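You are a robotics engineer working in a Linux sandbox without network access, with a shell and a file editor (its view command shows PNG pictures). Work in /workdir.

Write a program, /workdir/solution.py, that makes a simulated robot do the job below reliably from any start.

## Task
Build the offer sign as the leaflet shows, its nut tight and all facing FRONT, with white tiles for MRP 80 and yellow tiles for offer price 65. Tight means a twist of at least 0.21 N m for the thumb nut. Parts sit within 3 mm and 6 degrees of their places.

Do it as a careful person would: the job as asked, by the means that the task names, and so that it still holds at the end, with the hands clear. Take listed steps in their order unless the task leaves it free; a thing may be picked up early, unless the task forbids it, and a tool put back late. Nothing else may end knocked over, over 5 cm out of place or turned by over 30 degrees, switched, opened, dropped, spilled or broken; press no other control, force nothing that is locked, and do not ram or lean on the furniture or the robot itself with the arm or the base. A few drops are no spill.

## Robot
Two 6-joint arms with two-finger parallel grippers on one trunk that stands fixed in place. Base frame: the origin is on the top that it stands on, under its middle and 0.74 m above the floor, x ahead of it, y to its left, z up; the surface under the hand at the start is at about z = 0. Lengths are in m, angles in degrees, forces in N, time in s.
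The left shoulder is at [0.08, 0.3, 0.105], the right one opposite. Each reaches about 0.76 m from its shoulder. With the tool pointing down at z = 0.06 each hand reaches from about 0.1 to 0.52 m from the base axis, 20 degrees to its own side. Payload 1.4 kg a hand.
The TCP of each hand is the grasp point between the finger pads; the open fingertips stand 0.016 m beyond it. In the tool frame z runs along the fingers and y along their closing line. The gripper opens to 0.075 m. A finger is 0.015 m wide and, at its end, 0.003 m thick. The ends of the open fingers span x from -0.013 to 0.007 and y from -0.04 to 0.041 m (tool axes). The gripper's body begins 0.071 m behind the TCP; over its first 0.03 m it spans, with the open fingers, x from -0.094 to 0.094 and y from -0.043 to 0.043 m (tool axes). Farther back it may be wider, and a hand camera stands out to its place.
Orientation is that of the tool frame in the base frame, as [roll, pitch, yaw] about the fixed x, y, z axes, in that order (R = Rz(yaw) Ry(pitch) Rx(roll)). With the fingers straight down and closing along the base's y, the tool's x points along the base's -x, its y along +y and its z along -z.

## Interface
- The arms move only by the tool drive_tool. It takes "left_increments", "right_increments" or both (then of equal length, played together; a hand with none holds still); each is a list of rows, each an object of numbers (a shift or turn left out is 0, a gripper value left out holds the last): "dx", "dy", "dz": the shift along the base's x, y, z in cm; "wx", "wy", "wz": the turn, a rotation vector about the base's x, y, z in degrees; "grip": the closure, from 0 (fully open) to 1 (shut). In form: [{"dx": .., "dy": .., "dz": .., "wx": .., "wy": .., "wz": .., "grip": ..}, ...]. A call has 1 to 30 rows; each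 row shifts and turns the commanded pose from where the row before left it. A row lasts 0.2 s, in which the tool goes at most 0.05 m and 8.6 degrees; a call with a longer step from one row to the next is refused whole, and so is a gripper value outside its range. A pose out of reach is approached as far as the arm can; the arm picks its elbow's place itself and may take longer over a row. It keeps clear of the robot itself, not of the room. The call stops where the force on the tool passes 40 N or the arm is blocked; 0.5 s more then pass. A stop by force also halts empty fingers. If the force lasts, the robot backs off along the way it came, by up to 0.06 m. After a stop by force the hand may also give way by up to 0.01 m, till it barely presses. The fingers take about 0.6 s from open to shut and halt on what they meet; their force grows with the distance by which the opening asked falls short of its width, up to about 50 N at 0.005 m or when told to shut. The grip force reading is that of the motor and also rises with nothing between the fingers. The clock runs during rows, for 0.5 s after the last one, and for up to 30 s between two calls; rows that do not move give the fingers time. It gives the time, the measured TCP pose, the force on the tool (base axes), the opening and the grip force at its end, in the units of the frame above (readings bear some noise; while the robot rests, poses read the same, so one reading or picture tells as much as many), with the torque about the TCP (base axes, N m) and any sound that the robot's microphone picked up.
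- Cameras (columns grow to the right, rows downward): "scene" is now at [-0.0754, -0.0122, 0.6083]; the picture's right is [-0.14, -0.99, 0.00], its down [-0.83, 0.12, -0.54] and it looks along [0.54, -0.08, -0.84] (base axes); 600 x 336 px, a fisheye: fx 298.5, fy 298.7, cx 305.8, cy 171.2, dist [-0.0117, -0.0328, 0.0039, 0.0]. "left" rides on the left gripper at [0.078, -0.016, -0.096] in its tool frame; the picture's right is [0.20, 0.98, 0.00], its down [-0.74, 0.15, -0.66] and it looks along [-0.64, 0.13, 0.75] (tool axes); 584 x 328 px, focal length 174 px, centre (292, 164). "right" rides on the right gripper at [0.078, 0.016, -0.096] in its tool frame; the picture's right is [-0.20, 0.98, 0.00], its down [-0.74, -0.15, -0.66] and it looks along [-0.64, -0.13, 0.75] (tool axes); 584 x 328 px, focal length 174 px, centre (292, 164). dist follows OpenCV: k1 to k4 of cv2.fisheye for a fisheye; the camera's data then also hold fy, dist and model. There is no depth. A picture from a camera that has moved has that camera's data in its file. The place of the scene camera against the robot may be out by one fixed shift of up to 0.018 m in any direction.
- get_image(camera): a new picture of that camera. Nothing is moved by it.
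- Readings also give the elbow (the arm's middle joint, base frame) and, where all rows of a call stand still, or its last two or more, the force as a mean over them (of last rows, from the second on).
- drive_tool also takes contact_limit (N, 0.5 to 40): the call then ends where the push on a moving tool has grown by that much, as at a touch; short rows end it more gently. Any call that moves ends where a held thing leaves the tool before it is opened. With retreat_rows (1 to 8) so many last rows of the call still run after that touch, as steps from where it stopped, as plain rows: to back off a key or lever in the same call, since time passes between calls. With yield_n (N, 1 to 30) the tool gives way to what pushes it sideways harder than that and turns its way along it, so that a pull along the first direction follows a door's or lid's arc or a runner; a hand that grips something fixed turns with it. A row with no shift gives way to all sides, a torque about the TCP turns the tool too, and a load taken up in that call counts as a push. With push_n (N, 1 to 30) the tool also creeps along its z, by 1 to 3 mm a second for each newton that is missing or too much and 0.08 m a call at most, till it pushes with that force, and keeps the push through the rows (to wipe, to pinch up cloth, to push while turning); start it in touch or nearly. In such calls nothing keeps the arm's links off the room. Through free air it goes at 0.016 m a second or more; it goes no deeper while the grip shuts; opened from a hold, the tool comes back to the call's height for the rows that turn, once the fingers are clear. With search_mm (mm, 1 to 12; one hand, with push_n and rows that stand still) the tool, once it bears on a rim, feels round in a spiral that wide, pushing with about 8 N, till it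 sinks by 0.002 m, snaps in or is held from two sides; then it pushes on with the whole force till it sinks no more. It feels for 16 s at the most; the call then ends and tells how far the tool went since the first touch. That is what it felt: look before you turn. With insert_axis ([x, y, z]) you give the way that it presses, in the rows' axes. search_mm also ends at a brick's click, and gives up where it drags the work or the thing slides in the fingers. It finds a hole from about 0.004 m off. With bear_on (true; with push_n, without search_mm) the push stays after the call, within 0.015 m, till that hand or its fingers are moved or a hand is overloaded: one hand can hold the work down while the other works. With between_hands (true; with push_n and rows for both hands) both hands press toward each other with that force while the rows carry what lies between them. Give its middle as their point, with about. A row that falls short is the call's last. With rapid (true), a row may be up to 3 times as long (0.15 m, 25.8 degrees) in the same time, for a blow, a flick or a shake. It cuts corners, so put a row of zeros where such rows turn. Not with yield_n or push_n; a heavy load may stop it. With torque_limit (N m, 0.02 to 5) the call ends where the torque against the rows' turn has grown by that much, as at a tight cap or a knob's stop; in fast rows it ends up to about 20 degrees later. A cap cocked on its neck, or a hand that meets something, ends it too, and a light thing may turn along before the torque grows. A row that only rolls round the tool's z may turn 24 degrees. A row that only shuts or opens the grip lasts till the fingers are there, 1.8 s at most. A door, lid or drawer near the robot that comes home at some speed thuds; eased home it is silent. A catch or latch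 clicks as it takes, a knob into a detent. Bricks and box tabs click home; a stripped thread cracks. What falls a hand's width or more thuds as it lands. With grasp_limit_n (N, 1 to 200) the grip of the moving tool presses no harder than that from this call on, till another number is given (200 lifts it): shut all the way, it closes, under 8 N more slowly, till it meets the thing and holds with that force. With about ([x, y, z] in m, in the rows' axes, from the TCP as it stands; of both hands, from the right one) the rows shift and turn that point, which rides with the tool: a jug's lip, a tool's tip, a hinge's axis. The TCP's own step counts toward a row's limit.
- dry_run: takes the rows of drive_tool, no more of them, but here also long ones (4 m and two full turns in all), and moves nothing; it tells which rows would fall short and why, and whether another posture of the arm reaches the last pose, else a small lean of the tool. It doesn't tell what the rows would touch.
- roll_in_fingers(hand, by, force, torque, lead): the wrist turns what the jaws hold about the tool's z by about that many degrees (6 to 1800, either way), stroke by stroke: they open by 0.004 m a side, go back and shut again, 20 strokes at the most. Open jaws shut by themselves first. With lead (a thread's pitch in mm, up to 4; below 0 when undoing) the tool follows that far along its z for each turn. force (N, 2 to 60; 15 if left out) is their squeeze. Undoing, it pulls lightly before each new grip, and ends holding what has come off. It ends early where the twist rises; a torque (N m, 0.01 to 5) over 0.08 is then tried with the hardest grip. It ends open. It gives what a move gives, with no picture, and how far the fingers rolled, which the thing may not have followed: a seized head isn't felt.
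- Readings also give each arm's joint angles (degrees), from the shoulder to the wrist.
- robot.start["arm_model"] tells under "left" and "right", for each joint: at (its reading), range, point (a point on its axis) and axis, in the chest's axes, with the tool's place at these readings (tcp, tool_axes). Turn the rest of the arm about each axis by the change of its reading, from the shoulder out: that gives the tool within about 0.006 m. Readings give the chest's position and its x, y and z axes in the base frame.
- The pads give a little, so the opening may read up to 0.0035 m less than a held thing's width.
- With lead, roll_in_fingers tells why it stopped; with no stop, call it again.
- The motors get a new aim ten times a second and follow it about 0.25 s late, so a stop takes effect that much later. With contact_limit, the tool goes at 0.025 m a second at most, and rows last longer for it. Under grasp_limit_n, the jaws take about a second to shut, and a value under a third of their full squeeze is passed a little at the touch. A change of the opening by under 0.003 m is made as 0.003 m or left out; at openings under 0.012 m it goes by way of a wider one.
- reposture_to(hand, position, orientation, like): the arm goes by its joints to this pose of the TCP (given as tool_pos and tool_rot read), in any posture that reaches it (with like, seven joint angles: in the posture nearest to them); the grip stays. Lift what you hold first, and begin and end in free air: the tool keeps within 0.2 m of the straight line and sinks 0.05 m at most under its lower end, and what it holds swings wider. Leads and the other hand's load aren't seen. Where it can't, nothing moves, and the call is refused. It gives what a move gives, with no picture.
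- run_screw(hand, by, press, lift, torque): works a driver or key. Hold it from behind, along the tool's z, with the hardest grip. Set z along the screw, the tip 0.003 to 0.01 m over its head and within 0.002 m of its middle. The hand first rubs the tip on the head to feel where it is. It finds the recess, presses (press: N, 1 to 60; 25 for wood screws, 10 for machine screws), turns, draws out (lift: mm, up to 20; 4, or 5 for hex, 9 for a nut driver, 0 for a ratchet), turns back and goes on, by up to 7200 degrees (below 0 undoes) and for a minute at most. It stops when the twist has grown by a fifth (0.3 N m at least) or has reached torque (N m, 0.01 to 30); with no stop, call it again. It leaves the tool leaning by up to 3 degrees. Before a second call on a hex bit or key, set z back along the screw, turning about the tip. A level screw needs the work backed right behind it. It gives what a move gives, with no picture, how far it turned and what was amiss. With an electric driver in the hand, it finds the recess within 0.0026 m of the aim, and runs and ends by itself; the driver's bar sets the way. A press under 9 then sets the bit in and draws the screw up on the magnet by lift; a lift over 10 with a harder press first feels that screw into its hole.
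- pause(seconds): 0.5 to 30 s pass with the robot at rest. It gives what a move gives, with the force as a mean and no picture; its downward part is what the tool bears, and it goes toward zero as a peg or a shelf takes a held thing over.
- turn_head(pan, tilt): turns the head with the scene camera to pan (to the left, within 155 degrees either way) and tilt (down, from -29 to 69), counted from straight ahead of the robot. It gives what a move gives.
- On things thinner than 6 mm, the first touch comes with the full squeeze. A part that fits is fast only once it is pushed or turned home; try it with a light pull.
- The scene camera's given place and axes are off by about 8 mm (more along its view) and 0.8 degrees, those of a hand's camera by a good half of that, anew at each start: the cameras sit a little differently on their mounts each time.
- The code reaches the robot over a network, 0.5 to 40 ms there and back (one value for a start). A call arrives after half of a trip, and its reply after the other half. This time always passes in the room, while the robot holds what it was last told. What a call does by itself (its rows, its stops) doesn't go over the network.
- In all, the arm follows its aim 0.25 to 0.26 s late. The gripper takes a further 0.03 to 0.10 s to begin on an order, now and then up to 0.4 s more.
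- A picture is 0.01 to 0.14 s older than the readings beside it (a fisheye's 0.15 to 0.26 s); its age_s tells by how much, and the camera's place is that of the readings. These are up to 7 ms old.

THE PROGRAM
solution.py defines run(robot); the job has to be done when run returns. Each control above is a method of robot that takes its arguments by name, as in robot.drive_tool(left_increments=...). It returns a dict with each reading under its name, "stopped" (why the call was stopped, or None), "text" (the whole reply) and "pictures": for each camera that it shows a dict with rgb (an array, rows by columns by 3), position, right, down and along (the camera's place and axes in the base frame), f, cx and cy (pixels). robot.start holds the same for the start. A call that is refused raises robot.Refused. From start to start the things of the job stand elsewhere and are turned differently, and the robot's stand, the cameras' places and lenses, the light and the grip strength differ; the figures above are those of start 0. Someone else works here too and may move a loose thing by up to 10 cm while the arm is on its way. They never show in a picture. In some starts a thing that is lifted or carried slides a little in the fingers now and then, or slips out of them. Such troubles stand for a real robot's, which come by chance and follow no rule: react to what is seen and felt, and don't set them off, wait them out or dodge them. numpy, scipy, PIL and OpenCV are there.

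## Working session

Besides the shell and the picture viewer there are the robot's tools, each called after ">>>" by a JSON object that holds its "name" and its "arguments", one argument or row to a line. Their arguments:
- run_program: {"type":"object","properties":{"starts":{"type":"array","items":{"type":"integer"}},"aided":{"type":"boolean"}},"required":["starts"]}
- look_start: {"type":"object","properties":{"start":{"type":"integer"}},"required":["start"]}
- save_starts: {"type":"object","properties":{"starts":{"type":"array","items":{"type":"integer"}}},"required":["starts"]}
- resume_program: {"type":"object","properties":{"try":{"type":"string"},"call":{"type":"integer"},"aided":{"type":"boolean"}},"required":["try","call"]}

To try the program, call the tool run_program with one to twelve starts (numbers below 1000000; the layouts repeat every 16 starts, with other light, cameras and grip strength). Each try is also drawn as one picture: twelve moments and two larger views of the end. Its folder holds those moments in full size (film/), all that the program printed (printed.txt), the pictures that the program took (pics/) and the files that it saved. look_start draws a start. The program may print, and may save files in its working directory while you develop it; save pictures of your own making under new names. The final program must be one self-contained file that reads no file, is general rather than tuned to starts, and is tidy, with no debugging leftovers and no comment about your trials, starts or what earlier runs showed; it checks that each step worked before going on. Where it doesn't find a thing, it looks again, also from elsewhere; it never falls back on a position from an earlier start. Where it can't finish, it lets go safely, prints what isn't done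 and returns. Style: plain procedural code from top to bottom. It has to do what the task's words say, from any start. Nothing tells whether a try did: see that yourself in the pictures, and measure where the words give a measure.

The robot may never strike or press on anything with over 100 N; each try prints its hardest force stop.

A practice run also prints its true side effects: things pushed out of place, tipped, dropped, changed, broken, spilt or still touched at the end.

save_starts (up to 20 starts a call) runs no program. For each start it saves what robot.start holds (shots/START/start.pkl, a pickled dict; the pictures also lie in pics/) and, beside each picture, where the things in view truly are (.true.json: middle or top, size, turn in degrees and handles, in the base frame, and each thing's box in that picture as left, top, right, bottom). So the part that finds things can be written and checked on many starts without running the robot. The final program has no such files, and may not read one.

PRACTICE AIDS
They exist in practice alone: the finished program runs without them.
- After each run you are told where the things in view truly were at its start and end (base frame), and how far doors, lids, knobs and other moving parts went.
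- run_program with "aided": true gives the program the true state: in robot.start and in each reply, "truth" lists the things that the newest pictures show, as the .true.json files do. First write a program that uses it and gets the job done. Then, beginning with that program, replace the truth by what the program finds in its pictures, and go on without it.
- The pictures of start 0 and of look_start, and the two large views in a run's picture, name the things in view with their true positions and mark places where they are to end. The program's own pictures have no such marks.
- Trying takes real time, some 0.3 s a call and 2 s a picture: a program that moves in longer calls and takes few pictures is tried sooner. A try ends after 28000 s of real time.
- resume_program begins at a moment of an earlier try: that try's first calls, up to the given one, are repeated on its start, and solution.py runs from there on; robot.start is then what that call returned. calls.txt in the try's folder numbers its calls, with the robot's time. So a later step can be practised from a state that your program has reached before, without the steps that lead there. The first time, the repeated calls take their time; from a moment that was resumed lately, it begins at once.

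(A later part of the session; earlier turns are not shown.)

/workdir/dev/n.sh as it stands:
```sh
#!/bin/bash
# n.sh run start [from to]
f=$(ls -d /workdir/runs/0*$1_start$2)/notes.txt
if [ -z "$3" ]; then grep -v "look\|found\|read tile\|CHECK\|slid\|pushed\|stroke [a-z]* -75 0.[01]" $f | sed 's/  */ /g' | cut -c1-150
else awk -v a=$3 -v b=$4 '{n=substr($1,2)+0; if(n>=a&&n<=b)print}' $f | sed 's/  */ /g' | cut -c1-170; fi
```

>>> {"name": "run_program", "arguments": {
  "starts": [69,71,54,74,75,76,77,78,79,80,81,87],
  "aided": true
}}

```text
start 69: the program ran to its end; ended at 1632 s after 1183 calls; force stops 0; side effects: none; picture: runs/035_start69/film.png
truly, at the start (base frame, m): sign foot middle [0.349, -0.065, 0.068], turned 176.0 degrees; sign column middle [0.349, 0.051, 0.035], turned 30.0 degrees; price rail middle [0.142, -0.099, 0.017], turned 107.0 degrees; zero tile middle [0.24, -0.19, 0.037], turned -90.0 degrees; eight tile middle [0.24, -0.29, 0.037], turned -90.0 degrees; five tile middle [0.31, -0.19, 0.037], turned -90.0 degrees; six tile middle [0.31, -0.24, 0.037], turned -90.0 degrees; header board middle [0.335, 0.222, 0.071], turned 0.0 degrees; thumb nut middle [0.244, 0.073, 0.008], turned 46.0 degrees; seven tile middle [0.31, -0.29, 0.037], turned -90.0 degrees; three tile middle [0.24, -0.24, 0.037], turned -90.0 degrees; rose soap carton middle [0.371, 0.46, 0.043], turned -93.0 degrees; flush block carton middle [0.449, 0.46, 0.035], turned -88.0 degrees; moth ball carton middle [0.293, 0.46, 0.037], turned -89.0 degrees; air freshener carton middle [0.215, 0.46, 0.039], turned -86.0 degrees; rose soap carton middle [0.371, 0.555, 0.043], turned -88.0 degrees
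truly, at the end (base frame, m): sign foot middle [0.218, 0.085, 0.068], turned -52.0 degrees; sign column middle [0.219, 0.085, 0.051], turned -10.0 degrees; price rail middle [0.218, 0.085, 0.103], turned -52.0 degrees; zero tile middle [0.186, 0.126, 0.135], turned -53.0 degrees; eight tile middle [0.16, 0.16, 0.135], turned -52.0 degrees; five tile middle [0.275, 0.012, 0.135], turned -52.0 degrees; six tile middle [0.25, 0.044, 0.135], turned -52.0 degrees; header board middle [0.217, 0.086, 0.169], turned -52.0 degrees; thumb nut middle [0.218, 0.085, 0.128], turned 14.0 degrees; rose soap carton middle [0.371, 0.46, 0.043], turned -93.0 degrees; moth ball carton middle [0.293, 0.46, 0.037], turned -89.0 degrees; rose soap carton middle [0.371, 0.555, 0.043], turned -88.0 degrees; moth ball carton middle [0.293, 0.555, 0.037], turned -93.0 degrees; air freshener carton middle [0.215, 0.46, 0.039], turned -86.0 degrees; flush block carton middle [0.449, 0.46, 0.035], turned -88.0 degrees; oats carton middle [0.345, -0.575, 0.02], turned -87.0 degrees
truly, parts that move: brown carton left top flap turns from 90 (shut) to 0 (open) degrees: 0 at the start, 0 to 0 on the way, 0 at the end
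Setback: the tile 2 doesn't go in
Setback: the tile 2 doesn't go in
The sign is built.

start 71: the program ran to its end; ended at 1171 s after 737 calls; force stops 0; side effects: none; picture: runs/035_start71/film.png
truly, at the start (base frame, m): sign foot middle [0.166, 0.052, 0.068], turned 90.0 degrees; sign column middle [0.382, -0.04, 0.035], turned -171.0 degrees; price rail middle [0.438, 0.038, 0.017], turned 92.0 degrees; zero tile middle [0.19, -0.14, 0.037], turned -90.0 degrees; eight tile middle [0.19, -0.24, 0.037], turned -90.0 degrees; five tile middle [0.26, -0.14, 0.037], turned -90.0 degrees; six tile middle [0.26, -0.19, 0.037], turned -90.0 degrees; header board middle [0.285, 0.278, 0.071], turned 0.0 degrees; thumb nut middle [0.287, 0.078, 0.008], turned -7.0 degrees; seven tile middle [0.26, -0.24, 0.037], turned -90.0 degrees; flush block carton middle [0.399, 0.51, 0.035], turned -88.0 degrees; rose soap carton middle [0.321, 0.51, 0.043], turned -93.0 degrees; three tile middle [0.19, -0.19, 0.037], turned -90.0 degrees; oats carton middle [0.295, -0.525, 0.02], turned -87.0 degrees; moth ball carton middle [0.243, 0.51, 0.037], turned -89.0 degrees; leaflet middle [0.571, -0.059, 0.133], turned -90.0 degrees
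truly, at the end (base frame, m): sign foot middle [0.196, 0.042, 0.068], turned -25.0 degrees; sign column middle [0.196, 0.041, 0.051], turned 165.0 degrees; price rail middle [0.196, 0.042, 0.103], turned -25.0 degrees; zero tile middle [0.149, 0.064, 0.135], turned -25.0 degrees; eight tile middle [0.112, 0.081, 0.135], turned -25.0 degrees; five tile middle [0.281, 0.003, 0.135], turned -25.0 degrees; six tile middle [0.243, 0.02, 0.135], turned -25.0 degrees; header board middle [0.196, 0.042, 0.169], turned -25.0 degrees; thumb nut middle [0.196, 0.042, 0.128], turned -101.0 degrees; rose soap carton middle [0.321, 0.51, 0.043], turned -93.0 degrees; flush block carton middle [0.399, 0.51, 0.035], turned -88.0 degrees; moth ball carton middle [0.243, 0.51, 0.037], turned -89.0 degrees; oats carton middle [0.295, -0.525, 0.02], turned -87.0 degrees; rose soap carton middle [0.321, 0.605, 0.043], turned -88.0 degrees; flush block carton middle [0.399, 0.605, 0.035], turned -92.0 degrees; salt carton middle [0.195, -0.525, 0.018], turned -94.0 degrees
truly, parts that move: brown carton left top flap turns from 90 (shut) to 0 (open) degrees: 0 at the start, 0 to 0 on the way, 0 at the end; brown carton left wall turns from 90 (shut) to 0 (open) degrees: 2 at the start, 2 to 2 on the way, 2 at the end
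The sign is built.

start 54: the program ran to its end; ended at 1199 s after 773 calls; force stops 0; side effects: none; picture: runs/035_start54/film.png
truly, at the start (base frame, m): sign foot middle [0.286, 0.032, 0.068], turned -171.0 degrees; sign column middle [0.382, 0.36, 0.035], turned 127.0 degrees; price rail middle [0.283, -0.069, 0.017], turned -180.0 degrees; zero tile middle [0.19, -0.14, 0.037], turned -90.0 degrees; eight tile middle [0.19, -0.24, 0.037], turned -90.0 degrees; five tile middle [0.26, -0.14, 0.037], turned -90.0 degrees; six tile middle [0.26, -0.19, 0.037], turned -90.0 degrees; header board middle [0.285, 0.278, 0.071], turned 0.0 degrees; thumb nut middle [0.232, 0.19, 0.008], turned -90.0 degrees; seven tile middle [0.26, -0.24, 0.037], turned -90.0 degrees; flush block carton middle [0.399, 0.51, 0.035], turned -88.0 degrees; rose soap carton middle [0.321, 0.51, 0.043], turned -93.0 degrees; three tile middle [0.19, -0.19, 0.037], turned -90.0 degrees; oats carton middle [0.295, -0.525, 0.02], turned -87.0 degrees; moth ball carton middle [0.243, 0.51, 0.037], turned -89.0 degrees; salt carton middle [0.195, -0.525, 0.018], turned -94.0 degrees
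truly, at the end (base frame, m): sign foot middle [0.179, 0.071, 0.068], turned -61.0 degrees; sign column middle [0.179, 0.07, 0.051], turned 65.0 degrees; price rail middle [0.178, 0.071, 0.103], turned -62.0 degrees; zero tile middle [0.153, 0.116, 0.135], turned -62.0 degrees; eight tile middle [0.134, 0.153, 0.135], turned -62.0 degrees; five tile middle [0.223, -0.011, 0.135], turned -62.0 degrees; six tile middle [0.203, 0.025, 0.135], turned -62.0 degrees; header board middle [0.178, 0.071, 0.169], turned -62.0 degrees; thumb nut middle [0.179, 0.071, 0.128], turned -48.0 degrees; rose soap carton middle [0.321, 0.51, 0.043], turned -93.0 degrees; flush block carton middle [0.399, 0.51, 0.035], turned -88.0 degrees; moth ball carton middle [0.243, 0.51, 0.037], turned -89.0 degrees; oats carton middle [0.295, -0.525, 0.02], turned -87.0 degrees; rose soap carton middle [0.321, 0.605, 0.043], turned -88.0 degrees; flush block carton middle [0.399, 0.605, 0.035], turned -92.0 degrees; salt carton middle [0.195, -0.525, 0.018], turned -94.0 degrees
truly, parts that move: brown carton left top flap turns from 90 (shut) to 0 (open) degrees: 0 at the start, 0 to 0 on the way, 0 at the end; brown carton left wall turns from 90 (shut) to 0 (open) degrees: 2 at the start, 2 to 2 on the way, 2 at the end
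The sign is built.

start 74: the program ran to its end; ended at 1042 s after 684 calls; force stops 0; side effects: none; picture: runs/035_start74/film.png
truly, at the start (base frame, m): sign foot middle [0.254, -0.202, 0.068], turned -12.0 degrees; sign column middle [0.163, -0.331, 0.035], turned 130.0 degrees; price rail middle [0.453, -0.243, 0.017], turned -86.0 degrees; zero tile middle [0.29, -0.34, 0.037], turned -90.0 degrees; eight tile middle [0.29, -0.44, 0.037], turned -90.0 degrees; five tile middle [0.36, -0.34, 0.037], turned -90.0 degrees; six tile middle [0.36, -0.39, 0.037], turned -90.0 degrees; header board middle [0.385, 0.075, 0.071], turned 0.0 degrees; thumb nut middle [0.246, -0.022, 0.008], turned 82.0 degrees; rose soap carton middle [0.421, 0.31, 0.043], turned -93.0 degrees; moth ball carton middle [0.343, 0.31, 0.037], turned -89.0 degrees; flush block carton middle [0.499, 0.31, 0.035], turned -88.0 degrees; rose soap carton middle [0.421, 0.405, 0.043], turned -88.0 degrees; moth ball carton middle [0.343, 0.405, 0.037], turned -93.0 degrees; air freshener carton middle [0.265, 0.31, 0.039], turned -86.0 degrees; three tile middle [0.29, -0.39, 0.037], turned -90.0 degrees
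truly, at the end (base frame, m): sign foot middle [0.3, -0.154, 0.068], turned -12.0 degrees; sign column middle [0.3, -0.155, 0.051], turned -103.0 degrees; price rail middle [0.301, -0.155, 0.103], turned -13.0 degrees; zero tile middle [0.25, -0.143, 0.135], turned -13.0 degrees; eight tile middle [0.209, -0.134, 0.135], turned -13.0 degrees; five tile middle [0.393, -0.176, 0.135], turned -13.0 degrees; six tile middle [0.351, -0.166, 0.135], turned -13.0 degrees; header board middle [0.3, -0.155, 0.169], turned -13.0 degrees; thumb nut middle [0.3, -0.154, 0.128], turned 61.0 degrees; moth ball carton middle [0.343, 0.405, 0.037], turned -93.0 degrees; rose soap carton middle [0.421, 0.405, 0.043], turned -88.0 degrees; seven tile middle [0.36, -0.44, 0.037], turned -90.0 degrees; air freshener carton middle [0.265, 0.405, 0.039], turned -89.0 degrees; three tile middle [0.29, -0.39, 0.037], turned -90.0 degrees; moth ball carton middle [0.343, 0.31, 0.037], turned -89.0 degrees; rose soap carton middle [0.421, 0.31, 0.043], turned -93.0 degrees
The sign is built.

start 75: the program ran to its end; ended at 699 s after 427 calls; force stops 0; side effects: none; picture: runs/035_start75/film.png
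truly, at the start (base frame, m): sign foot middle [0.32, -0.145, 0.068], turned 82.0 degrees; sign column middle [0.181, -0.178, 0.035], turned -78.0 degrees; price rail middle [0.441, -0.243, 0.017], turned 99.0 degrees; zero tile middle [0.29, -0.34, 0.037], turned -90.0 degrees; eight tile middle [0.29, -0.44, 0.037], turned -90.0 degrees; five tile middle [0.36, -0.34, 0.037], turned -90.0 degrees; six tile middle [0.36, -0.39, 0.037], turned -90.0 degrees; header board middle [0.385, 0.075, 0.071], turned 0.0 degrees; thumb nut middle [0.244, -0.018, 0.008], turned 56.0 degrees; rose soap carton middle [0.421, 0.31, 0.043], turned -93.0 degrees; moth ball carton middle [0.343, 0.31, 0.037], turned -89.0 degrees; flush block carton middle [0.499, 0.31, 0.035], turned -88.0 degrees; rose soap carton middle [0.421, 0.405, 0.043], turned -88.0 degrees; moth ball carton middle [0.343, 0.405, 0.037], turned -93.0 degrees; air freshener carton middle [0.265, 0.31, 0.039], turned -86.0 degrees; three tile middle [0.29, -0.39, 0.037], turned -90.0 degrees
truly, at the end (base frame, m): sign foot middle [0.201, -0.12, 0.068], turned 83.0 degrees; sign column middle [0.201, -0.12, 0.051], turned -17.0 degrees; price rail middle [0.2, -0.12, 0.103], turned 83.0 degrees; zero tile middle [0.29, -0.34, 0.037], turned -90.0 degrees; eight tile middle [0.29, -0.44, 0.037], turned -90.0 degrees; five tile middle [0.36, -0.34, 0.037], turned -90.0 degrees; six tile middle [0.36, -0.39, 0.037], turned -90.0 degrees; header board middle [0.385, 0.075, 0.071], turned 0.0 degrees; thumb nut middle [0.201, -0.12, 0.128], turned -116.0 degrees; moth ball carton middle [0.343, 0.405, 0.037], turned -93.0 degrees; seven tile middle [0.36, -0.44, 0.037], turned -90.0 degrees; air freshener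 carton middle [0.265, 0.405, 0.039], turned -89.0 degrees; rose soap carton middle [0.421, 0.405, 0.043], turned -88.0 degrees; three tile middle [0.29, -0.39, 0.037], turned -90.0 degrees; moth ball carton middle [0.343, 0.31, 0.037], turned -89.0 degrees; air freshener carton middle [0.265, 0.31, 0.039], turned -86.0 degrees
Setback: no hand can take the tile 2 to its seat
Setback: no hand can take the tile 2 to its seat
Setback: no hand can take the tile 2 to its seat
Setback: no hand can take the tile 2 to its seat
Setback: no hand can take the tile 2 to its seat
Setback: no hand can take the tile 2 to its seat
Setback: no hand can take the tile 2 to its seat
Setback: no hand can take the tile 2 to its seat
Not done: white 8, white 0, yellow 6, yellow 5, header

start 76: the program ran to its end; ended at 1246 s after 774 calls; force stops 0; side effects: none; picture: runs/035_start76/film.png
truly, at the start (base frame, m): sign foot middle [0.21, 0.082, 0.068], turned 142.0 degrees; sign column middle [0.265, -0.113, 0.035], turned -36.0 degrees; price rail middle [0.464, -0.178, 0.017], turned 110.0 degrees; zero tile middle [0.29, -0.19, 0.037], turned -90.0 degrees; eight tile middle [0.29, -0.29, 0.037], turned -90.0 degrees; five tile middle [0.36, -0.19, 0.037], turned -90.0 degrees; six tile middle [0.36, -0.24, 0.037], turned -90.0 degrees; header board middle [0.385, 0.222, 0.071], turned 0.0 degrees; thumb nut middle [0.367, 0.073, 0.008], turned -118.0 degrees; seven tile middle [0.36, -0.29, 0.037], turned -90.0 degrees; three tile middle [0.29, -0.24, 0.037], turned -90.0 degrees; rose soap carton middle [0.421, 0.46, 0.043], turned -93.0 degrees; moth ball carton middle [0.343, 0.46, 0.037], turned -89.0 degrees; flush block carton middle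 [0.499, 0.46, 0.035], turned -88.0 degrees; air freshener carton middle [0.265, 0.46, 0.039], turned -86.0 degrees; rose soap carton middle [0.421, 0.555, 0.043], turned -88.0 degrees
truly, at the end (base frame, m): sign foot middle [0.164, 0.046, 0.068], turned -37.0 degrees; sign column middle [0.165, 0.046, 0.051], turned -5.0 degrees; price rail middle [0.165, 0.046, 0.103], turned -38.0 degrees; zero tile middle [0.123, 0.078, 0.135], turned -37.0 degrees; eight tile middle [0.09, 0.104, 0.135], turned -38.0 degrees; five tile middle [0.24, -0.011, 0.135], turned -37.0 degrees; six tile middle [0.205, 0.014, 0.135], turned -38.0 degrees; header board middle [0.165, 0.045, 0.169], turned -38.0 degrees; thumb nut middle [0.164, 0.046, 0.128], turned 177.0 degrees; moth ball carton middle [0.343, 0.46, 0.037], turned -89.0 degrees; air freshener carton middle [0.265, 0.46, 0.039], turned -86.0 degrees; rose soap carton middle [0.421, 0.46, 0.043], turned -93.0 degrees; moth ball carton middle [0.343, 0.555, 0.037], turned -93.0 degrees; air freshener carton middle [0.265, 0.555, 0.039], turned -89.0 degrees; rose soap carton middle [0.421, 0.555, 0.043], turned -88.0 degrees; oats carton middle [0.395, -0.575, 0.02], turned -87.0 degrees
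truly, parts that move: brown carton left wall turns from 90 (shut) to 0 (open) degrees: 2 at the start, 2 to 2 on the way, 2 at the end; brown carton left top flap turns from 90 (shut) to 0 (open) degrees: 0 at the start, 0 to 0 on the way, 0 at the end
The sign is built.

start 77: the program ran to its end; ended at 957 s after 574 calls; force stops 0; side effects: none; picture: runs/035_start77/film.png
truly, at the start (base frame, m): sign foot middle [0.21, 0.008, 0.068], turned -59.0 degrees; sign column middle [0.455, 0.366, 0.035], turned -69.0 degrees; price rail middle [0.485, -0.129, 0.017], turned -92.0 degrees; zero tile middle [0.29, -0.14, 0.037], turned -90.0 degrees; eight tile middle [0.29, -0.24, 0.037], turned -90.0 degrees; five tile middle [0.36, -0.14, 0.037], turned -90.0 degrees; six tile middle [0.36, -0.19, 0.037], turned -90.0 degrees; header board middle [0.385, 0.275, 0.071], turned 0.0 degrees; thumb nut middle [0.399, 0.13, 0.008], turned 32.0 degrees; seven tile middle [0.36, -0.24, 0.037], turned -90.0 degrees; three tile middle [0.29, -0.19, 0.037], turned -90.0 degrees; rose soap carton middle [0.421, 0.51, 0.043], turned -93.0 degrees; moth ball carton middle [0.343, 0.51, 0.037], turned -89.0 degrees; oats carton middle [0.395, -0.525, 0.02], turned -87.0 degrees; flush block carton middle [0.499, 0.51, 0.035], turned -88.0 degrees; air freshener carton middle [0.265, 0.51, 0.039], turned -86.0 degrees
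truly, at the end (base frame, m): sign foot middle [0.21, 0.008, 0.068], turned -59.0 degrees; sign column middle [0.21, 0.008, 0.051], turned -128.0 degrees; price rail middle [0.21, 0.008, 0.103], turned -59.0 degrees; zero tile middle [0.184, 0.053, 0.135], turned -59.0 degrees; eight tile middle [0.162, 0.089, 0.135], turned -59.0 degrees; five tile middle [0.259, -0.072, 0.135], turned -59.0 degrees; six tile middle [0.236, -0.036, 0.135], turned -59.0 degrees; header board middle [0.21, 0.008, 0.169], turned -59.0 degrees; thumb nut middle [0.21, 0.008, 0.128], turned -48.0 degrees; moth ball carton middle [0.343, 0.51, 0.037], turned -89.0 degrees; air freshener carton middle [0.265, 0.51, 0.039], turned -86.0 degrees; rose soap carton middle [0.421, 0.51, 0.043], turned -93.0 degrees; moth ball carton middle [0.343, 0.605, 0.037], turned -93.0 degrees; salt carton middle [0.295, -0.525, 0.018], turned -94.0 degrees; air freshener carton middle [0.265, 0.605, 0.039], turned -89.0 degrees; oats carton middle [0.395, -0.525, 0.02], turned -87.0 degrees
truly, parts that move: brown carton left wall turns from 90 (shut) to 0 (open) degrees: 2 at the start, 2 to 2 on the way, 2 at the end; brown carton left top flap turns from 90 (shut) to 0 (open) degrees: 0 at the start, 0 to 0 on the way, 0 at the end
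Setback: the rail's lettering can't be made out
The sign is built.

start 78: the program ran to its end; ended at 1358 s after 863 calls; force stops 0; side effects: none; picture: runs/035_start78/film.png
truly, at the start (base frame, m): sign foot middle [0.342, -0.166, 0.068], turned 14.0 degrees; sign column middle [0.25, -0.051, 0.035], turned 130.0 degrees; price rail middle [0.176, -0.196, 0.017], turned -94.0 degrees; zero tile middle [0.29, -0.29, 0.037], turned -90.0 degrees; eight tile middle [0.29, -0.39, 0.037], turned -90.0 degrees; five tile middle [0.36, -0.29, 0.037], turned -90.0 degrees; six tile middle [0.36, -0.34, 0.037], turned -90.0 degrees; header board middle [0.385, 0.125, 0.071], turned 0.0 degrees; thumb nut middle [0.319, 0.024, 0.008], turned -134.0 degrees; rose soap carton middle [0.421, 0.36, 0.043], turned -93.0 degrees; moth ball carton middle [0.343, 0.36, 0.037], turned -89.0 degrees; seven tile middle [0.36, -0.39, 0.037], turned -90.0 degrees; three tile middle [0.29, -0.34, 0.037], turned -90.0 degrees; flush block carton middle [0.499, 0.36, 0.035], turned -88.0 degrees; air freshener carton middle [0.265, 0.36, 0.039], turned -86.0 degrees; rose soap carton middle [0.421, 0.455, 0.043], turned -88.0 degrees
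truly, at the end (base frame, m): sign foot middle [0.233, -0.123, 0.068], turned -102.0 degrees; sign column middle [0.233, -0.123, 0.051], turned -36.0 degrees; price rail middle [0.234, -0.122, 0.103], turned -103.0 degrees; zero tile middle [0.246, -0.071, 0.135], turned -103.0 degrees; eight tile middle [0.255, -0.031, 0.135], turned -103.0 degrees; five tile middle [0.213, -0.213, 0.135], turned -103.0 degrees; six tile middle [0.223, -0.172, 0.135], turned -103.0 degrees; header board middle [0.233, -0.123, 0.169], turned -103.0 degrees; thumb nut middle [0.233, -0.123, 0.128], turned 25.0 degrees; moth ball carton middle [0.343, 0.455, 0.037], turned -93.0 degrees; rose soap carton middle [0.421, 0.455, 0.043], turned -88.0 degrees; air freshener carton middle [0.265, 0.455, 0.039], turned -89.0 degrees; seven tile middle [0.36, -0.39, 0.037], turned -90.0 degrees; moth ball carton middle [0.343, 0.36, 0.037], turned -89.0 degrees; rose soap carton middle [0.421, 0.36, 0.043], turned -93.0 degrees; air freshener carton middle [0.265, 0.36, 0.039], turned -86.0 degrees
The sign is built.

start 79: the program ran to its end; ended at 1042 s after 672 calls; force stops 0; side effects: none; picture: runs/035_start79/film.png
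truly, at the start (base frame, m): sign foot middle [0.279, -0.18, 0.068], turned -78.0 degrees; sign column middle [0.238, 0.014, 0.035], turned 146.0 degrees; price rail middle [0.433, -0.106, 0.017], turned 99.0 degrees; zero tile middle [0.29, -0.34, 0.037], turned -90.0 degrees; eight tile middle [0.29, -0.44, 0.037], turned -90.0 degrees; five tile middle [0.36, -0.34, 0.037], turned -90.0 degrees; six tile middle [0.36, -0.39, 0.037], turned -90.0 degrees; header board middle [0.385, 0.075, 0.071], turned 0.0 degrees; thumb nut middle [0.332, -0.022, 0.008], turned 7.0 degrees; rose soap carton middle [0.421, 0.31, 0.043], turned -93.0 degrees; moth ball carton middle [0.343, 0.31, 0.037], turned -89.0 degrees; flush block carton middle [0.499, 0.31, 0.035], turned -88.0 degrees; rose soap carton middle [0.421, 0.405, 0.043], turned -88.0 degrees; moth ball carton middle [0.343, 0.405, 0.037], turned -93.0 degrees; air freshener carton middle [0.265, 0.31, 0.039], turned -86.0 degrees; three tile middle [0.29, -0.39, 0.037], turned -90.0 degrees
truly, at the end (base frame, m): sign foot middle [0.27, -0.16, 0.068], turned 10.0 degrees; sign column middle [0.269, -0.16, 0.051], turned 111.0 degrees; price rail middle [0.269, -0.161, 0.103], turned 10.0 degrees; zero tile middle [0.218, -0.169, 0.135], turned 10.0 degrees; eight tile middle [0.177, -0.177, 0.135], turned 10.0 degrees; five tile middle [0.362, -0.144, 0.135], turned 10.0 degrees; six tile middle [0.321, -0.151, 0.135], turned 10.0 degrees; header board middle [0.269, -0.16, 0.169], turned 10.0 degrees; thumb nut middle [0.27, -0.16, 0.128], turned -9.0 degrees; seven tile middle [0.36, -0.44, 0.037], turned -90.0 degrees; three tile middle [0.29, -0.39, 0.037], turned -90.0 degrees; moth ball carton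 middle [0.343, 0.405, 0.037], turned -93.0 degrees; air freshener carton middle [0.265, 0.405, 0.039], turned -89.0 degrees; rose soap carton middle [0.421, 0.405, 0.043], turned -88.0 degrees; moth ball carton middle [0.343, 0.31, 0.037], turned -89.0 degrees; air freshener carton middle [0.265, 0.31, 0.039], turned -86.0 degrees
The sign is built.

start 80: the program ran to its end; ended at 1043 s after 674 calls; force stops 0; side effects: none; picture: runs/035_start80/film.png
truly, at the start (base frame, m): sign foot middle [0.274, -0.118, 0.068], turned -17.0 degrees; sign column middle [0.416, 0.25, 0.035], turned -88.0 degrees; price rail middle [0.453, -0.142, 0.017], turned 114.0 degrees; zero tile middle [0.29, -0.29, 0.037], turned -90.0 degrees; eight tile middle [0.29, -0.39, 0.037], turned -90.0 degrees; five tile middle [0.36, -0.29, 0.037], turned -90.0 degrees; six tile middle [0.36, -0.34, 0.037], turned -90.0 degrees; header board middle [0.385, 0.125, 0.071], turned 0.0 degrees; thumb nut middle [0.319, 0.044, 0.008], turned 93.0 degrees; rose soap carton middle [0.421, 0.36, 0.043], turned -93.0 degrees; moth ball carton middle [0.343, 0.36, 0.037], turned -89.0 degrees; seven tile middle [0.36, -0.39, 0.037], turned -90.0 degrees; three tile middle [0.29, -0.34, 0.037], turned -90.0 degrees; flush block carton middle [0.499, 0.36, 0.035], turned -88.0 degrees; air freshener carton middle [0.265, 0.36, 0.039], turned -86.0 degrees; rose soap carton middle [0.421, 0.455, 0.043], turned -88.0 degrees
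truly, at the end (base frame, m): sign foot middle [0.225, -0.112, 0.068], turned -86.0 degrees; sign column middle [0.225, -0.112, 0.051], turned -151.0 degrees; price rail middle [0.225, -0.111, 0.103], turned -86.0 degrees; zero tile middle [0.221, -0.059, 0.135], turned -86.0 degrees; eight tile middle [0.219, -0.017, 0.135], turned -86.0 degrees; five tile middle [0.231, -0.205, 0.135], turned -86.0 degrees; six tile middle [0.228, -0.163, 0.135], turned -87.0 degrees; header board middle [0.225, -0.111, 0.169], turned -86.0 degrees; thumb nut middle [0.225, -0.112, 0.128], turned 111.0 degrees; moth ball carton middle [0.343, 0.455, 0.037], turned -93.0 degrees; air freshener carton middle [0.265, 0.455, 0.039], turned -89.0 degrees; rose soap carton middle [0.421, 0.455, 0.043], turned -88.0 degrees; seven tile middle [0.36, -0.39, 0.037], turned -90.0 degrees; moth ball carton middle [0.343, 0.36, 0.037], turned -89.0 degrees; air freshener carton middle [0.265, 0.36, 0.039], turned -86.0 degrees; rose soap carton middle [0.421, 0.36, 0.043], turned -93.0 degrees
The sign is built.

start 81: the program ran to its end; ended at 1147 s after 757 calls; force stops 0; side effects: none; picture: runs/035_start81/film.png
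truly, at the start (base frame, m): sign foot middle [0.305, -0.068, 0.068], turned -108.0 degrees; sign column middle [0.139, 0.004, 0.035], turned -60.0 degrees; price rail middle [0.415, -0.065, 0.017], turned -89.0 degrees; zero tile middle [0.24, -0.24, 0.037], turned -90.0 degrees; eight tile middle [0.24, -0.34, 0.037], turned -90.0 degrees; five tile middle [0.31, -0.24, 0.037], turned -90.0 degrees; six tile middle [0.31, -0.29, 0.037], turned -90.0 degrees; header board middle [0.335, 0.175, 0.071], turned 0.0 degrees; thumb nut middle [0.187, 0.066, 0.008], turned 92.0 degrees; seven tile middle [0.31, -0.34, 0.037], turned -90.0 degrees; rose soap carton middle [0.371, 0.41, 0.043], turned -93.0 degrees; flush block carton middle [0.449, 0.41, 0.035], turned -88.0 degrees; moth ball carton middle [0.293, 0.41, 0.037], turned -89.0 degrees; three tile middle [0.24, -0.29, 0.037], turned -90.0 degrees; rose soap carton middle [0.371, 0.505, 0.043], turned -88.0 degrees; air freshener carton middle [0.215, 0.41, 0.039], turned -86.0 degrees
truly, at the end (base frame, m): sign foot middle [0.219, -0.067, 0.068], turned -98.0 degrees; sign column middle [0.219, -0.067, 0.051], turned -68.0 degrees; price rail middle [0.218, -0.068, 0.103], turned -98.0 degrees; zero tile middle [0.225, -0.016, 0.135], turned -98.0 degrees; eight tile middle [0.231, 0.025, 0.135], turned -97.0 degrees; five tile middle [0.206, -0.162, 0.135], turned -98.0 degrees; six tile middle [0.211, -0.12, 0.135], turned -98.0 degrees; header board middle [0.218, -0.069, 0.169], turned -98.0 degrees; thumb nut middle [0.219, -0.067, 0.128], turned -28.0 degrees; rose soap carton middle [0.371, 0.505, 0.043], turned -88.0 degrees; rose soap carton middle [0.371, 0.41, 0.043], turned -93.0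 degrees; moth ball carton middle [0.293, 0.505, 0.037], turned -93.0 degrees; moth ball carton middle [0.293, 0.41, 0.037], turned -89.0 degrees; seven tile middle [0.31, -0.34, 0.037], turned -90.0 degrees; flush block carton middle [0.449, 0.505, 0.035], turned -92.0 degrees; flush block carton middle [0.449, 0.41, 0.035], turned -88.0 degrees
The sign is built.

start 87: the program ran to its end; ended at 1370 s after 859 calls; force stops 0; side effects: none; picture: runs/035_start87/film.png
truly, at the start (base frame, m): sign foot middle [0.166, 0.052, 0.068], turned 90.0 degrees; sign column middle [0.382, -0.04, 0.035], turned -171.0 degrees; price rail middle [0.438, 0.038, 0.017], turned 92.0 degrees; zero tile middle [0.19, -0.14, 0.037], turned -90.0 degrees; eight tile middle [0.19, -0.24, 0.037], turned -90.0 degrees; five tile middle [0.26, -0.14, 0.037], turned -90.0 degrees; six tile middle [0.26, -0.19, 0.037], turned -90.0 degrees; header board middle [0.285, 0.278, 0.071], turned 0.0 degrees; thumb nut middle [0.287, 0.078, 0.008], turned -7.0 degrees; seven tile middle [0.26, -0.24, 0.037], turned -90.0 degrees; flush block carton middle [0.399, 0.51, 0.035], turned -88.0 degrees; rose soap carton middle [0.321, 0.51, 0.043], turned -93.0 degrees; three tile middle [0.19, -0.19, 0.037], turned -90.0 degrees; oats carton middle [0.295, -0.525, 0.02], turned -87.0 degrees; moth ball carton middle [0.243, 0.51, 0.037], turned -89.0 degrees; leaflet middle [0.571, -0.059, 0.133], turned -90.0 degrees
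truly, at the end (base frame, m): sign foot middle [0.178, 0.059, 0.068], turned -21.0 degrees; sign column middle [0.178, 0.059, 0.051], turned 169.0 degrees; price rail middle [0.178, 0.059, 0.103], turned -21.0 degrees; zero tile middle [0.129, 0.077, 0.135], turned -21.0 degrees; eight tile middle [0.089, 0.092, 0.135], turned -21.0 degrees; five tile middle [0.265, 0.025, 0.135], turned -21.0 degrees; six tile middle [0.227, 0.04, 0.135], turned -21.0 degrees; header board middle [0.178, 0.058, 0.169], turned -21.0 degrees; thumb nut middle [0.178, 0.059, 0.128], turned -33.0 degrees; rose soap carton middle [0.321, 0.51, 0.043], turned -93.0 degrees; flush block carton middle [0.399, 0.51, 0.035], turned -88.0 degrees; moth ball carton middle [0.243, 0.51, 0.037], turned -89.0 degrees; oats carton middle [0.295, -0.525, 0.02], turned -87.0 degrees; rose soap carton middle [0.321, 0.605, 0.043], turned -88.0 degrees; flush block carton middle [0.399, 0.605, 0.035], turned -92.0 degrees; salt carton middle [0.195, -0.525, 0.018], turned -94.0 degrees
truly, parts that move: brown carton left top flap turns from 90 (shut) to 0 (open) degrees: 0 at the start, 0 to 0 on the way, 0 at the end; brown carton left wall turns from 90 (shut) to 0 (open) degrees: 2 at the start, 2 to 2 on the way, 2 at the end
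Setback: the left arm stopped: stopped in row 3 (left hand): the arm was blocked (hand on something outside); the commanded pose is now the measured one
The sign is built.
```

```bash
cd /workdir/dev && ./n.sh 35 75 | grep -v "lower\|lined\|dip\|stroke" | head -40; ./n.sh 35 87 | grep -B5 -A3 SETBACK;  ./n.sh 35 77 | grep -B2 -A2 SETBACK
```

```text
#37 70s rail front 1 0 0
#39 96s site 143 [ 203.4 -121.3 0. 0. 0. 82.4] 1.25 3.19 ['column']
#39 102s PICK column right 1 [ 0. 0. 58. 0. 0. 45.]
#49 111s lifted right F=[-0.3 -0.4 -4. ] T=[0.05, -0.05, -0.01] w=24.5
#58 119s set down column err [-7.3 0.5 0. -0. ]
#62 124s SLIDE right [ 0. 0. 82. 0. 0. -60.] [ 203.4 -121.3 0. -0. 0. 82.4]
#88 143s foot foot err [-7.2 0.7 0. -0.4] [ 0.7 9.8 -0. -0. -0. 0.2]
#91 150s site 0 [ 193.8 -119.4 0. -0. 0. 82.6] 0.0275 2.06 []
#91 153s PICK column right 0.802 [ 0. 0. 58. -27.4 -18.3 -109.9]
#102 165s lifted right F=[-0.2 0.1 -4.6] T=[0.03, -0.07, -0.03] w=24.5
#136 205s placed column [-0. 0.1 -0.1 -0.1 -0.1 0. ] err [-6.3 0.5 -0.1 0. ]
#142 221s PICK nut left 0.91 [ 0. 0. 19.5 0. 0. -67.5]
#161 234s lifted left F=[-0.6 0.6 -4.2] T=[-0.09, -0.02, -0.01] w=30.7
#170 239s set down nut err [-7. -0. 0. -0.]
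#173 243s PICK rail right 1 [ 0. 0. 22.5 0. -7. 0. ]
#184 251s lifted right F=[-2.1 0.1 -4.7] T=[-0.03, -0.05, 0.01] w=28.0
#215 284s placed rail [-0.4 0.3 -0.1 -0.2 0. 0.2] err [-6.7 -0. -0.1 -0. ]
#220 290s PICK nut right 0.877 [ 0. 0. 19.5 -12.4 18.5 66.7]
#231 298s lifted right F=[-0.4 -0.2 -3.6] T=[0.01, -0.06, -0.01] w=30.2
#272 338s placed nut [ 0. 0.2 0.2 -0.3 -0. 0. ] err [-7.4 0.5 0.3 0. ]
#417 490s nut nut [ 0. 0.2 119.9 -0.4 0.1 -0. ] [-0.6 0.7 85.7 -0.1 -0. 0.2] err [-7.2 0.5 -0. -0. ]
#420 493s SETBACK no hand can take the tile 2 to its seat 
#421 494s SETBACK no hand can take the tile 2 to its seat 
#422 495s SETBACK no hand can take the tile 2 to its seat 
#423 497s SETBACK no hand can take the tile 2 to its seat 
#424 498s SETBACK no hand can take the tile 2 to its seat 
#425 499s SETBACK no hand can take the tile 2 to its seat 
#426 501s SETBACK no hand can take the tile 2 to its seat 
#427 502s SETBACK no hand can take the tile 2 to its seat 
#62 136s PUSH right [-47.7 -70.7 20. 0. 0. -15. ] [ 16.4 45. -0. -0. 0. -40. ]
#87 154s foot foot err [-5.9 1.6 0.1 0.6] [-1.5 5.8 0. 0. -0. 2. ]
#90 159s PUSH right [ 44.4 74.1 20. 0. 0. -45. ] [ -5.1 -26.2 -0. -0. -0. -22. ]
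#116 178s foot foot err [-5.9 0.7 0.1 0.1] [-0.5 3.4 0. -0. 0. 6.5]
#119 187s PUSH left [-41.7 -71.4 20. 0. 0. 150. ] [ 5.1 26.2 -0. -0. -0. -22. ]
#138 203s SETBACK the left arm stopped: stopped in row 3 (left hand): the arm was blocked (hand on something outside); the commanded pose is now the m
#146 218s site 1 [159.8 55.7 0. 0. 0. -26.7] 1.47 3.58 []
#146 224s PUSH left [-47.7 -70.7 20. 0. 0. -15. ] [ 5.1 26.2 -0. 0. -0. -22. ]
#171 244s foot foot err [-6.1 0.6 0.1 0.3] [-0.9 0.3 0. -0. 0. 3.9]
#37 60s rail front 1 0.843 0.82
#37 60s SETBACK the rail's lettering can't be made out 
#40 65s moved rail [ 73. -35.8 0.1 -0.2 0.1 -0.3]
#44 75s rail front 1 0.882 0
```

```bash
cd /workdir/dev && ./n.sh 35 69 | sed -n '/PICK tile 2/,/placed tile 2/p' | cut -c1-140; cat hook.py | head -90
```

```text
#549 582s PICK tile 2 right 0.328 [ 0. 0. 53. 0. 28. 0.]
#558 588s lifted right F=[ 0.4 0.8 -4.1] T=[-0.09, -0.04, -0.04] w=11.0
#570 603s lined tile 2 [ 0.1 -0.5 -0.2 0.3 -0.7 0.6] err [-0.2 1.2 0.3 0.6]
#574 606s lined tile 2 [ 0.2 -0.3 -0.3 0.4 -0.6 0.7] err [-0. 1.2 0.1 0.7]
#575 606s dip right [ 0.1 -0.2 0.6 0.5 -0.6 0.8] F=[-1.4 -2.4 0.4] T=[0.0, 0.02, -0.03] w=11.0
#576 607s NOT IN tile 2 [1.06]
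#585 613s lined tile 2 [ 0.2 -0. -0.7 0.3 -0.1 0.7] err [-0.8 1.5 -0.3 0.7]
#587 614s lined tile 2 [ 0.2 -0.1 -0.8 0.3 -0.2 0.7] err [-0.8 1.4 -0.4 0.7]
#588 615s dip right [ 0.4 -0.3 1.6 0.7 -0. 0.8] F=[-0.2 0.2 2.3] T=[-0.1, 0.0, 0.0] w=11.0
#589 616s NOT IN tile 2 [1.77]
#599 621s lined tile 2 [ 0.4 0.5 -0.8 0.7 0.1 0.8] err [-0.3 1.6 -0.4 0.8]
#602 623s lined tile 2 [ 0.5 0.5 -0.8 0.6 0.3 0.7] err [-0.2 1.6 -0.3 0.7]
#603 624s dip right [0.6 0.5 1.3 1. 0.3 0.7] F=[-0.3 -0.9 1.6] T=[-0.08, 0.0, 0.03] w=11.0
#604 625s NOT IN tile 2 [1.93]
#616 637s lined tile 2 [ 0.5 -0.2 -0.6 0.5 -0.2 0.6] err [-0.8 1. -0.1 0.6]
#621 640s lined tile 2 [ 0.4 -0.1 -0.3 0.5 -0.2 0.6] err [-0.8 1.2 0.2 0.6]
#622 641s dip right [ 0.4 0. 2.3 0.8 -0. 0.7] F=[-0.7 -1.4 1. ] T=[-0.06, 0.01, 0.0] w=11.0
#623 642s NOT IN tile 2 [2.36]
#628 645s lined tile 2 [ 0.6 -0.1 0.8 0.4 -0.2 0.7] err [-0.7 1. 0.3 0.7]
#631 648s lined tile 2 [ 0.1 0.5 1. 0.5 -0.2 0.7] err [-0.6 1.7 -0.5 0.7]
#632 649s dip right [-0.1 1. 3.3 1. 0. 0.7] F=[0.6 1.1 3.2] T=[-0.14, 0.01, -0.03] w=11.0
#633 650s NOT IN tile 2 [3.8]
#646 658s lined tile 2 [ 0.4 -0.3 -0.4 0.5 -0.3 0.7] err [-1. 1. 0.1 0.7]
#652 662s lined tile 2 [ 0.3 -0.4 -0.4 0.4 -0.2 0.7] err [-1.2 1. 0.1 0.7]
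#653 663s dip right [ 0.5 -0.2 2.1 0.8 -0.1 0.8] F=[-1.4 -2. 0.3] T=[-0.04, 0.02, -0.01] w=11.0
#654 665s NOT IN tile 2 [2.35]
#655 666s SETBACK the tile 2 doesn't go in 
#670 679s lined tile 2 [-0.4 0.2 1.1 0.5 -0.1 0.8] err [-1.2 0.9 -0.3 0.8]
#673 680s NOT IN tile 2 [3.99]
#686 709s lined tile 2 [-0.6 0.2 0.7 0.2 -0.4 0.9] err [-1.3 1. 0.3 0.9]
#692 712s lined tile 2 [-0.5 0.2 0.8 0.2 -0.3 0.9] err [-1.3 1. 0.4 0.9]
#699 716s lined tile 2 [ 0.5 0.8 0.2 0.4 -0.6 0.8] err [-1.1 1.6 -0.2 0.8]
#702 718s lined tile 2 [ 0.5 0.8 0.2 0.3 -0.6 0.8] err [-1.2 1.5 -0.2 0.9]
#706 720s dip right [-0.3 0.5 -1.2 0.2 -0.6 1. ] F=[-2.5 -4.8 -0.9] T=[0.01, -0.01, -0.01] w=11.0
#707 721s NOT IN tile 2 [-0.22]
#721 728s lined tile 2 [-0.1 -0.8 -0.3 0.1 -0.4 0.9] err [-0.8 1. 0.3 1. ]
#731 733s lined tile 2 [-0.2 -0.5 0.4 0.2 -0.3 1. ] err [-0.7 1.3 -0. 1. ]
#738 737s lined tile 2 [-0.4 -0.3 0.7 0.2 -0.2 1.1] err [-0.7 1.5 0.3 1.1]
#739 738s dip right [-0.4 0. -0.4 0.1 -0.3 1.1] F=[-2.6 -4.5 -1.5] T=[0.05, 0.01, 0.03] w=11.0
#740 739s NOT IN tile 2 [-0.17]
#754 761s lined tile 2 [0.3 0.7 1.1 0.4 0.1 1. ] err [-1.5 1.7 1.7 1. ]
#762 764s lined tile 2 [0.5 0.6 0.7 0.3 0. 0.9] err [-1.4 1.4 1.3 1. ]
#772 769s lined tile 2 [0.4 0.6 1.1 0.3 0.2 0.9] err [-1.5 1.5 1.7 1. ]
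#779 772s lined tile 2 [ 0.3 -0.4 0.4 0.1 0.1 1. ] err [-1.4 2. 1. 1. ]
#780 772s dip right [ 0.5 -0.2 -1.4 -0.1 0. 1. ] F=[-2.5 -3.8 -0.6] T=[0.03, -0.02, 0.07] w=11.0
#781 773s NOT IN tile 2 [-1.36]
#787 776s lined tile 2 [ 0. -0.2 -0.9 -0.3 0.1 1. ] err [-1.4 1.3 1.7 1. ]
#789 778s lined tile 2 [-0. -0.2 -0.9 -0.3 0.1 1. ] err [-1.5 1.3 1.7 1. ]
#790 779s dip right [ 0.4 -0.2 -1.3 -0.3 0. 1. ] F=[-1.3 -2.7 0.3] T=[-0.03, -0.04, 0.04] w=11.0
#791 779s NOT IN tile 2 [-1.27]
#797 783s lined tile 2 [ 0.5 0.2 -1. -0. 0.2 0.9] err [-1.8 2.1 1.6 1. ]
#802 785s lined tile 2 [ 0.2 -0.3 -0.8 -0.1 0.1 1. ] err [-1.4 2.1 1.8 1. ]
#803 786s dip right [ 0.7 0. -1.7 -0.1 -0. 1. ] F=[-2.4 -4.2 -1.1] T=[-0.08, -0.07, 0.04] w=11.0
#804 786s NOT IN tile 2 [-1.69]
#805 787s SETBACK the tile 2 doesn't go in 
#827 803s lined tile 2 [-0.3 -1. 1.3 0.9 -0.6 1.1] err [-0.2 1.1 1.8 1.2]
#838 808s lined tile 2 [ 0. -0.2 0.4 0.9 -1.2 1.1] err [-0.4 0.2 3. 1.1]
#839 809s dip right [ 0. 0.1 -0.8 0.8 -1.3 1.2] F=[-2.5 -5.6 0.4] T=[0.01, -0.1, 0.05] w=11.0
#840 810s NOT IN tile 2 [-0.85]
#851 815s lined tile 2 [-0.7 -0.8 -0.3 -0.1 0.1 1. ] err [-0.3 0.5 2.3 1.1]
#854 817s lined tile 2 [-0. -0.5 -0.5 -0. -0.1 0.9] err [-0.6 0.1 3. 1. ]
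#855 817s dip right [ 0.2 -0.4 -0.4 0.1 -0.2 1. ] F=[-2.4 -4.8 0.2] T=[0.0, -0.06, 0.07] w=11.0
#856 818s NOT IN tile 2 [-0.45]
#869 823s lined tile 2 [-0.2 -1.1 -0.6 0. 0. 1. ] err [-0.3 1. 2. 1.1]
#880 828s lined tile 2 [ 0. -0.8 -0.1 0.2 0. 1. ] err [ 0.1 -0. 2.5 1.1]
#891 833s lined tile 2 [ 0.1 -0.6 0.1 0.2 -0.1 1. ] err [-0.7 -0. 2.7 1.1]
#902 839s lined tile 2 [ 0.4 -0.4 0.3 0.3 -0.1 0.9] err [-0.3 -0.1 1.9 1. ]
#903 840s dip right [ 0.3 -0.2 0.3 0.2 -0. 0.9] F=[-1.5 -2.7 1.8] T=[-0.11, -0.08, 0.0] w=11.0
#904 840s NOT IN tile 2 [0.32]
#917 848s lined tile 2 [-0.1 -0.6 -0.9 -0.4 0.8 0.9] err [-0.8 1.2 0.7 0.9]
#920 850s lined tile 2 [-0.2 -0.7 -0.6 -0.3 1. 0.8] err [-1. 1.3 1. 0.9]
#932 855s lined tile 2 [-0.3 -0.3 -1.2 -0.2 1.1 0.8] err [-1.7 1.6 0.4 0.9]
#933 856s dip right [-0.5 -0. -2.4 -0.3 1. 0.9] F=[-0.7 -1.6 1.6] T=[0.01, -0.04, 0.07] w=11.0
#934 857s NOT IN tile 2 [-1.7]
#942 861s lined tile 2 [-1.3 -0.9 -1.3 -0.5 1.4 0.9] err [-0.8 1. 0.3 1. ]
#950 865s lined tile 2 [-0.2 -0.3 -0. -0.1 1.3 0.8] err [-1.6 1.5 0.6 0.8]
#951 866s dip right [-0.1 0. -2.6 -0.4 1.2 0.8] F=[-0.5 -1.2 1.9] T=[-0.04, 0.02, 0.04] w=11.0
#953 868s lower right -11.2 [ -0.5 -0.9 -14.1 0.4 0.2 1.1] F=[1.5 1. 3.3] T=[0.05, -0.03, 0.25] w=11.0
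#954 869s lower right -19 [ -1.7 0. -16. 0.6 0.6 1.1] F=[4.5 3.6 9.4] T=[-0.33, -0.2, 0.14] w=11.0
#960 872s placed tile 2 [-0.2 -0. 0.8 -0.4 -0.5 0.3] err [-1.3 0.8 1.4 0.3]
# ---- development logging
import pickle, copy, time
np.set_printoptions(precision=2,suppress=True,linewidth=200)
TN={'sign foot':'foot','price rail':'rail','sign column':'column','thumb nut':'nut','header board':'header'}
for _k,_n in enumerate(['zero','three','eight','five','six','seven']): TN[_n+' tile']='tile %d'%_k
U=np.array([1e3,1e3,1e3,57.3,57.3,57.3])
def truth_poses(truth):
    out={}
    for t in truth or []:
        if t['name'] in TN:
            c=t['centre']; out[TN[t['name']]]=shift(c[0],c[1],c[2]-t['size'][2]/2)@turn(2,t['yaw']*DEG)
    return out
def freeze(s):
    st=copy.copy(s); st.robot=None; st.clutter=None; st.reading={a:b for a,b in st.reading.items() if a!='pictures'}
    st.things={a:SimpleNamespace(**{**vars(b),'model':None}) for a,b in st.things.items()}
    return pickle.dumps(st)
SPY=[None]
class Spy:
    def __init__(self,robot):
        self.robot=robot; self.carrying=False; self.start=robot.start; self.Refused=robot.Refused; self.n=0; self.s=None; self.truth={}; self.log=open('log.pkl','wb'); self.notes=open('notes.txt','w'); SPY[0]=self; self.t0=time.time()
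    def __getattr__(self,name):
        def call(**k):
            state=freeze(self.s) if name=='get_image' and self.s is not None else None
            r=getattr(self.robot,name)(**k); self.n+=1
            self.truth.update(truth_poses(r.get('truth')))
            rr=dict(r)
            if rr.get('pictures'): rr['pictures']={c:{**p,'rgb':cv2.imencode('.png',p['rgb'])[1]} for c,p in rr['pictures'].items()}
            pickle.dump(dict(n=self.n,name=name,args=k,reply=rr,state=state),self.log); self.log.flush()
            return r
        return call
def fitline(fits): return ' '.join(f"{n.replace('tile ','t')[:4]}:{f.share:.2f}{'' if fits_well(f) else '!'}" for n,f in fits.items() if f is not None)
def err(s,name):
    T=SPY[0] and SPY[0].truth.get(name)
    if T is None or name not in s.things: return None
    P=pose_of(s,name); return np.r_[(P[:3,3]-T[:3,3])*1e3,wrap(yaw_of(P)-yaw_of(T))/DEG*(name not in ROUND)].round(1)
def short(s,h):
    r=s.reading; return f"F={np.array(r.get(h+'_mean force',r[h+'_wrist_force'])).round(1)} T={r[h+'_ft_torque']} w={r[h+'_width']*1e3:.1f}"
def note(*a):
    out=[]
    if SPY[0] is None and not __import__('os').environ.get('V'): return
    for x in a:
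        if isinstance(x,SimpleNamespace) and hasattr(x,'fits'): out.append('   look '+x.camera[:5]+' '+fitline(x.fits))
        elif isinstance(x,SimpleNamespace) and hasattr(x,'arms'):
            if len(a)>1 and isinstance(a[1],str) and a[1] in PARTS: out.append(f'err {err(x,a[1])}')
            if len(a)>1 and isinstance(a[1],str) and a[1] in HANDS: out.append(short(x,a[1]))
        elif isinstance(x,np.ndarray) and x.shape==(6,): out.append(str((x*U).round(1)))
        elif isinstance(x,np.ndarray) and x.shape==(4,4): out.append(str((to_twist(x)*U).round(1)))
        elif isinstance(x,float): out.append(f'{x:.3g}')
        else: out.append(str(x))
    p=SPY[0]
    if p is None: print(*out)
    else: print(f'#{p.n} {time.time()-p.t0:.0f}s',*out,file=p.notes,flush=True)
def checkpoint(s,label):
    open(f'ck_{label}.pkl','wb').write(pickle.dumps((freeze(s),s.robot.n,s.robot.truth))); note('CHECKPOINT',label)
def thaw(data):
    s=pickle.loads(data)
    for t in s.things.values(): t.model=MODELS.get(t.kind)
    for k,v in dict(lookalikes=[],jobs=list(JOBS)).items(): vars(s).setdefault(k,v)
    if np.ndim(s.heights): s.clutter=2*CELL*(ndimage.distance_transform_edt(s.heights[...,None]<=np.arange(60)*2*CELL)-0.5)
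    return s
def restore(robot,run,label):
    import glob
    data,n,truth=pickle.load(open(glob.glob(f'/workdir/runs/{run}/ck_{label}.pkl')[0],'rb'))
    s=thaw(data); s.robot=Spy(robot); s.robot.n=n; s.robot.truth=truth; s.robot.s=s
    return s
def dev_state(robot):
    robot=Spy(robot); s=new_state(robot); robot.s=s; return s
```

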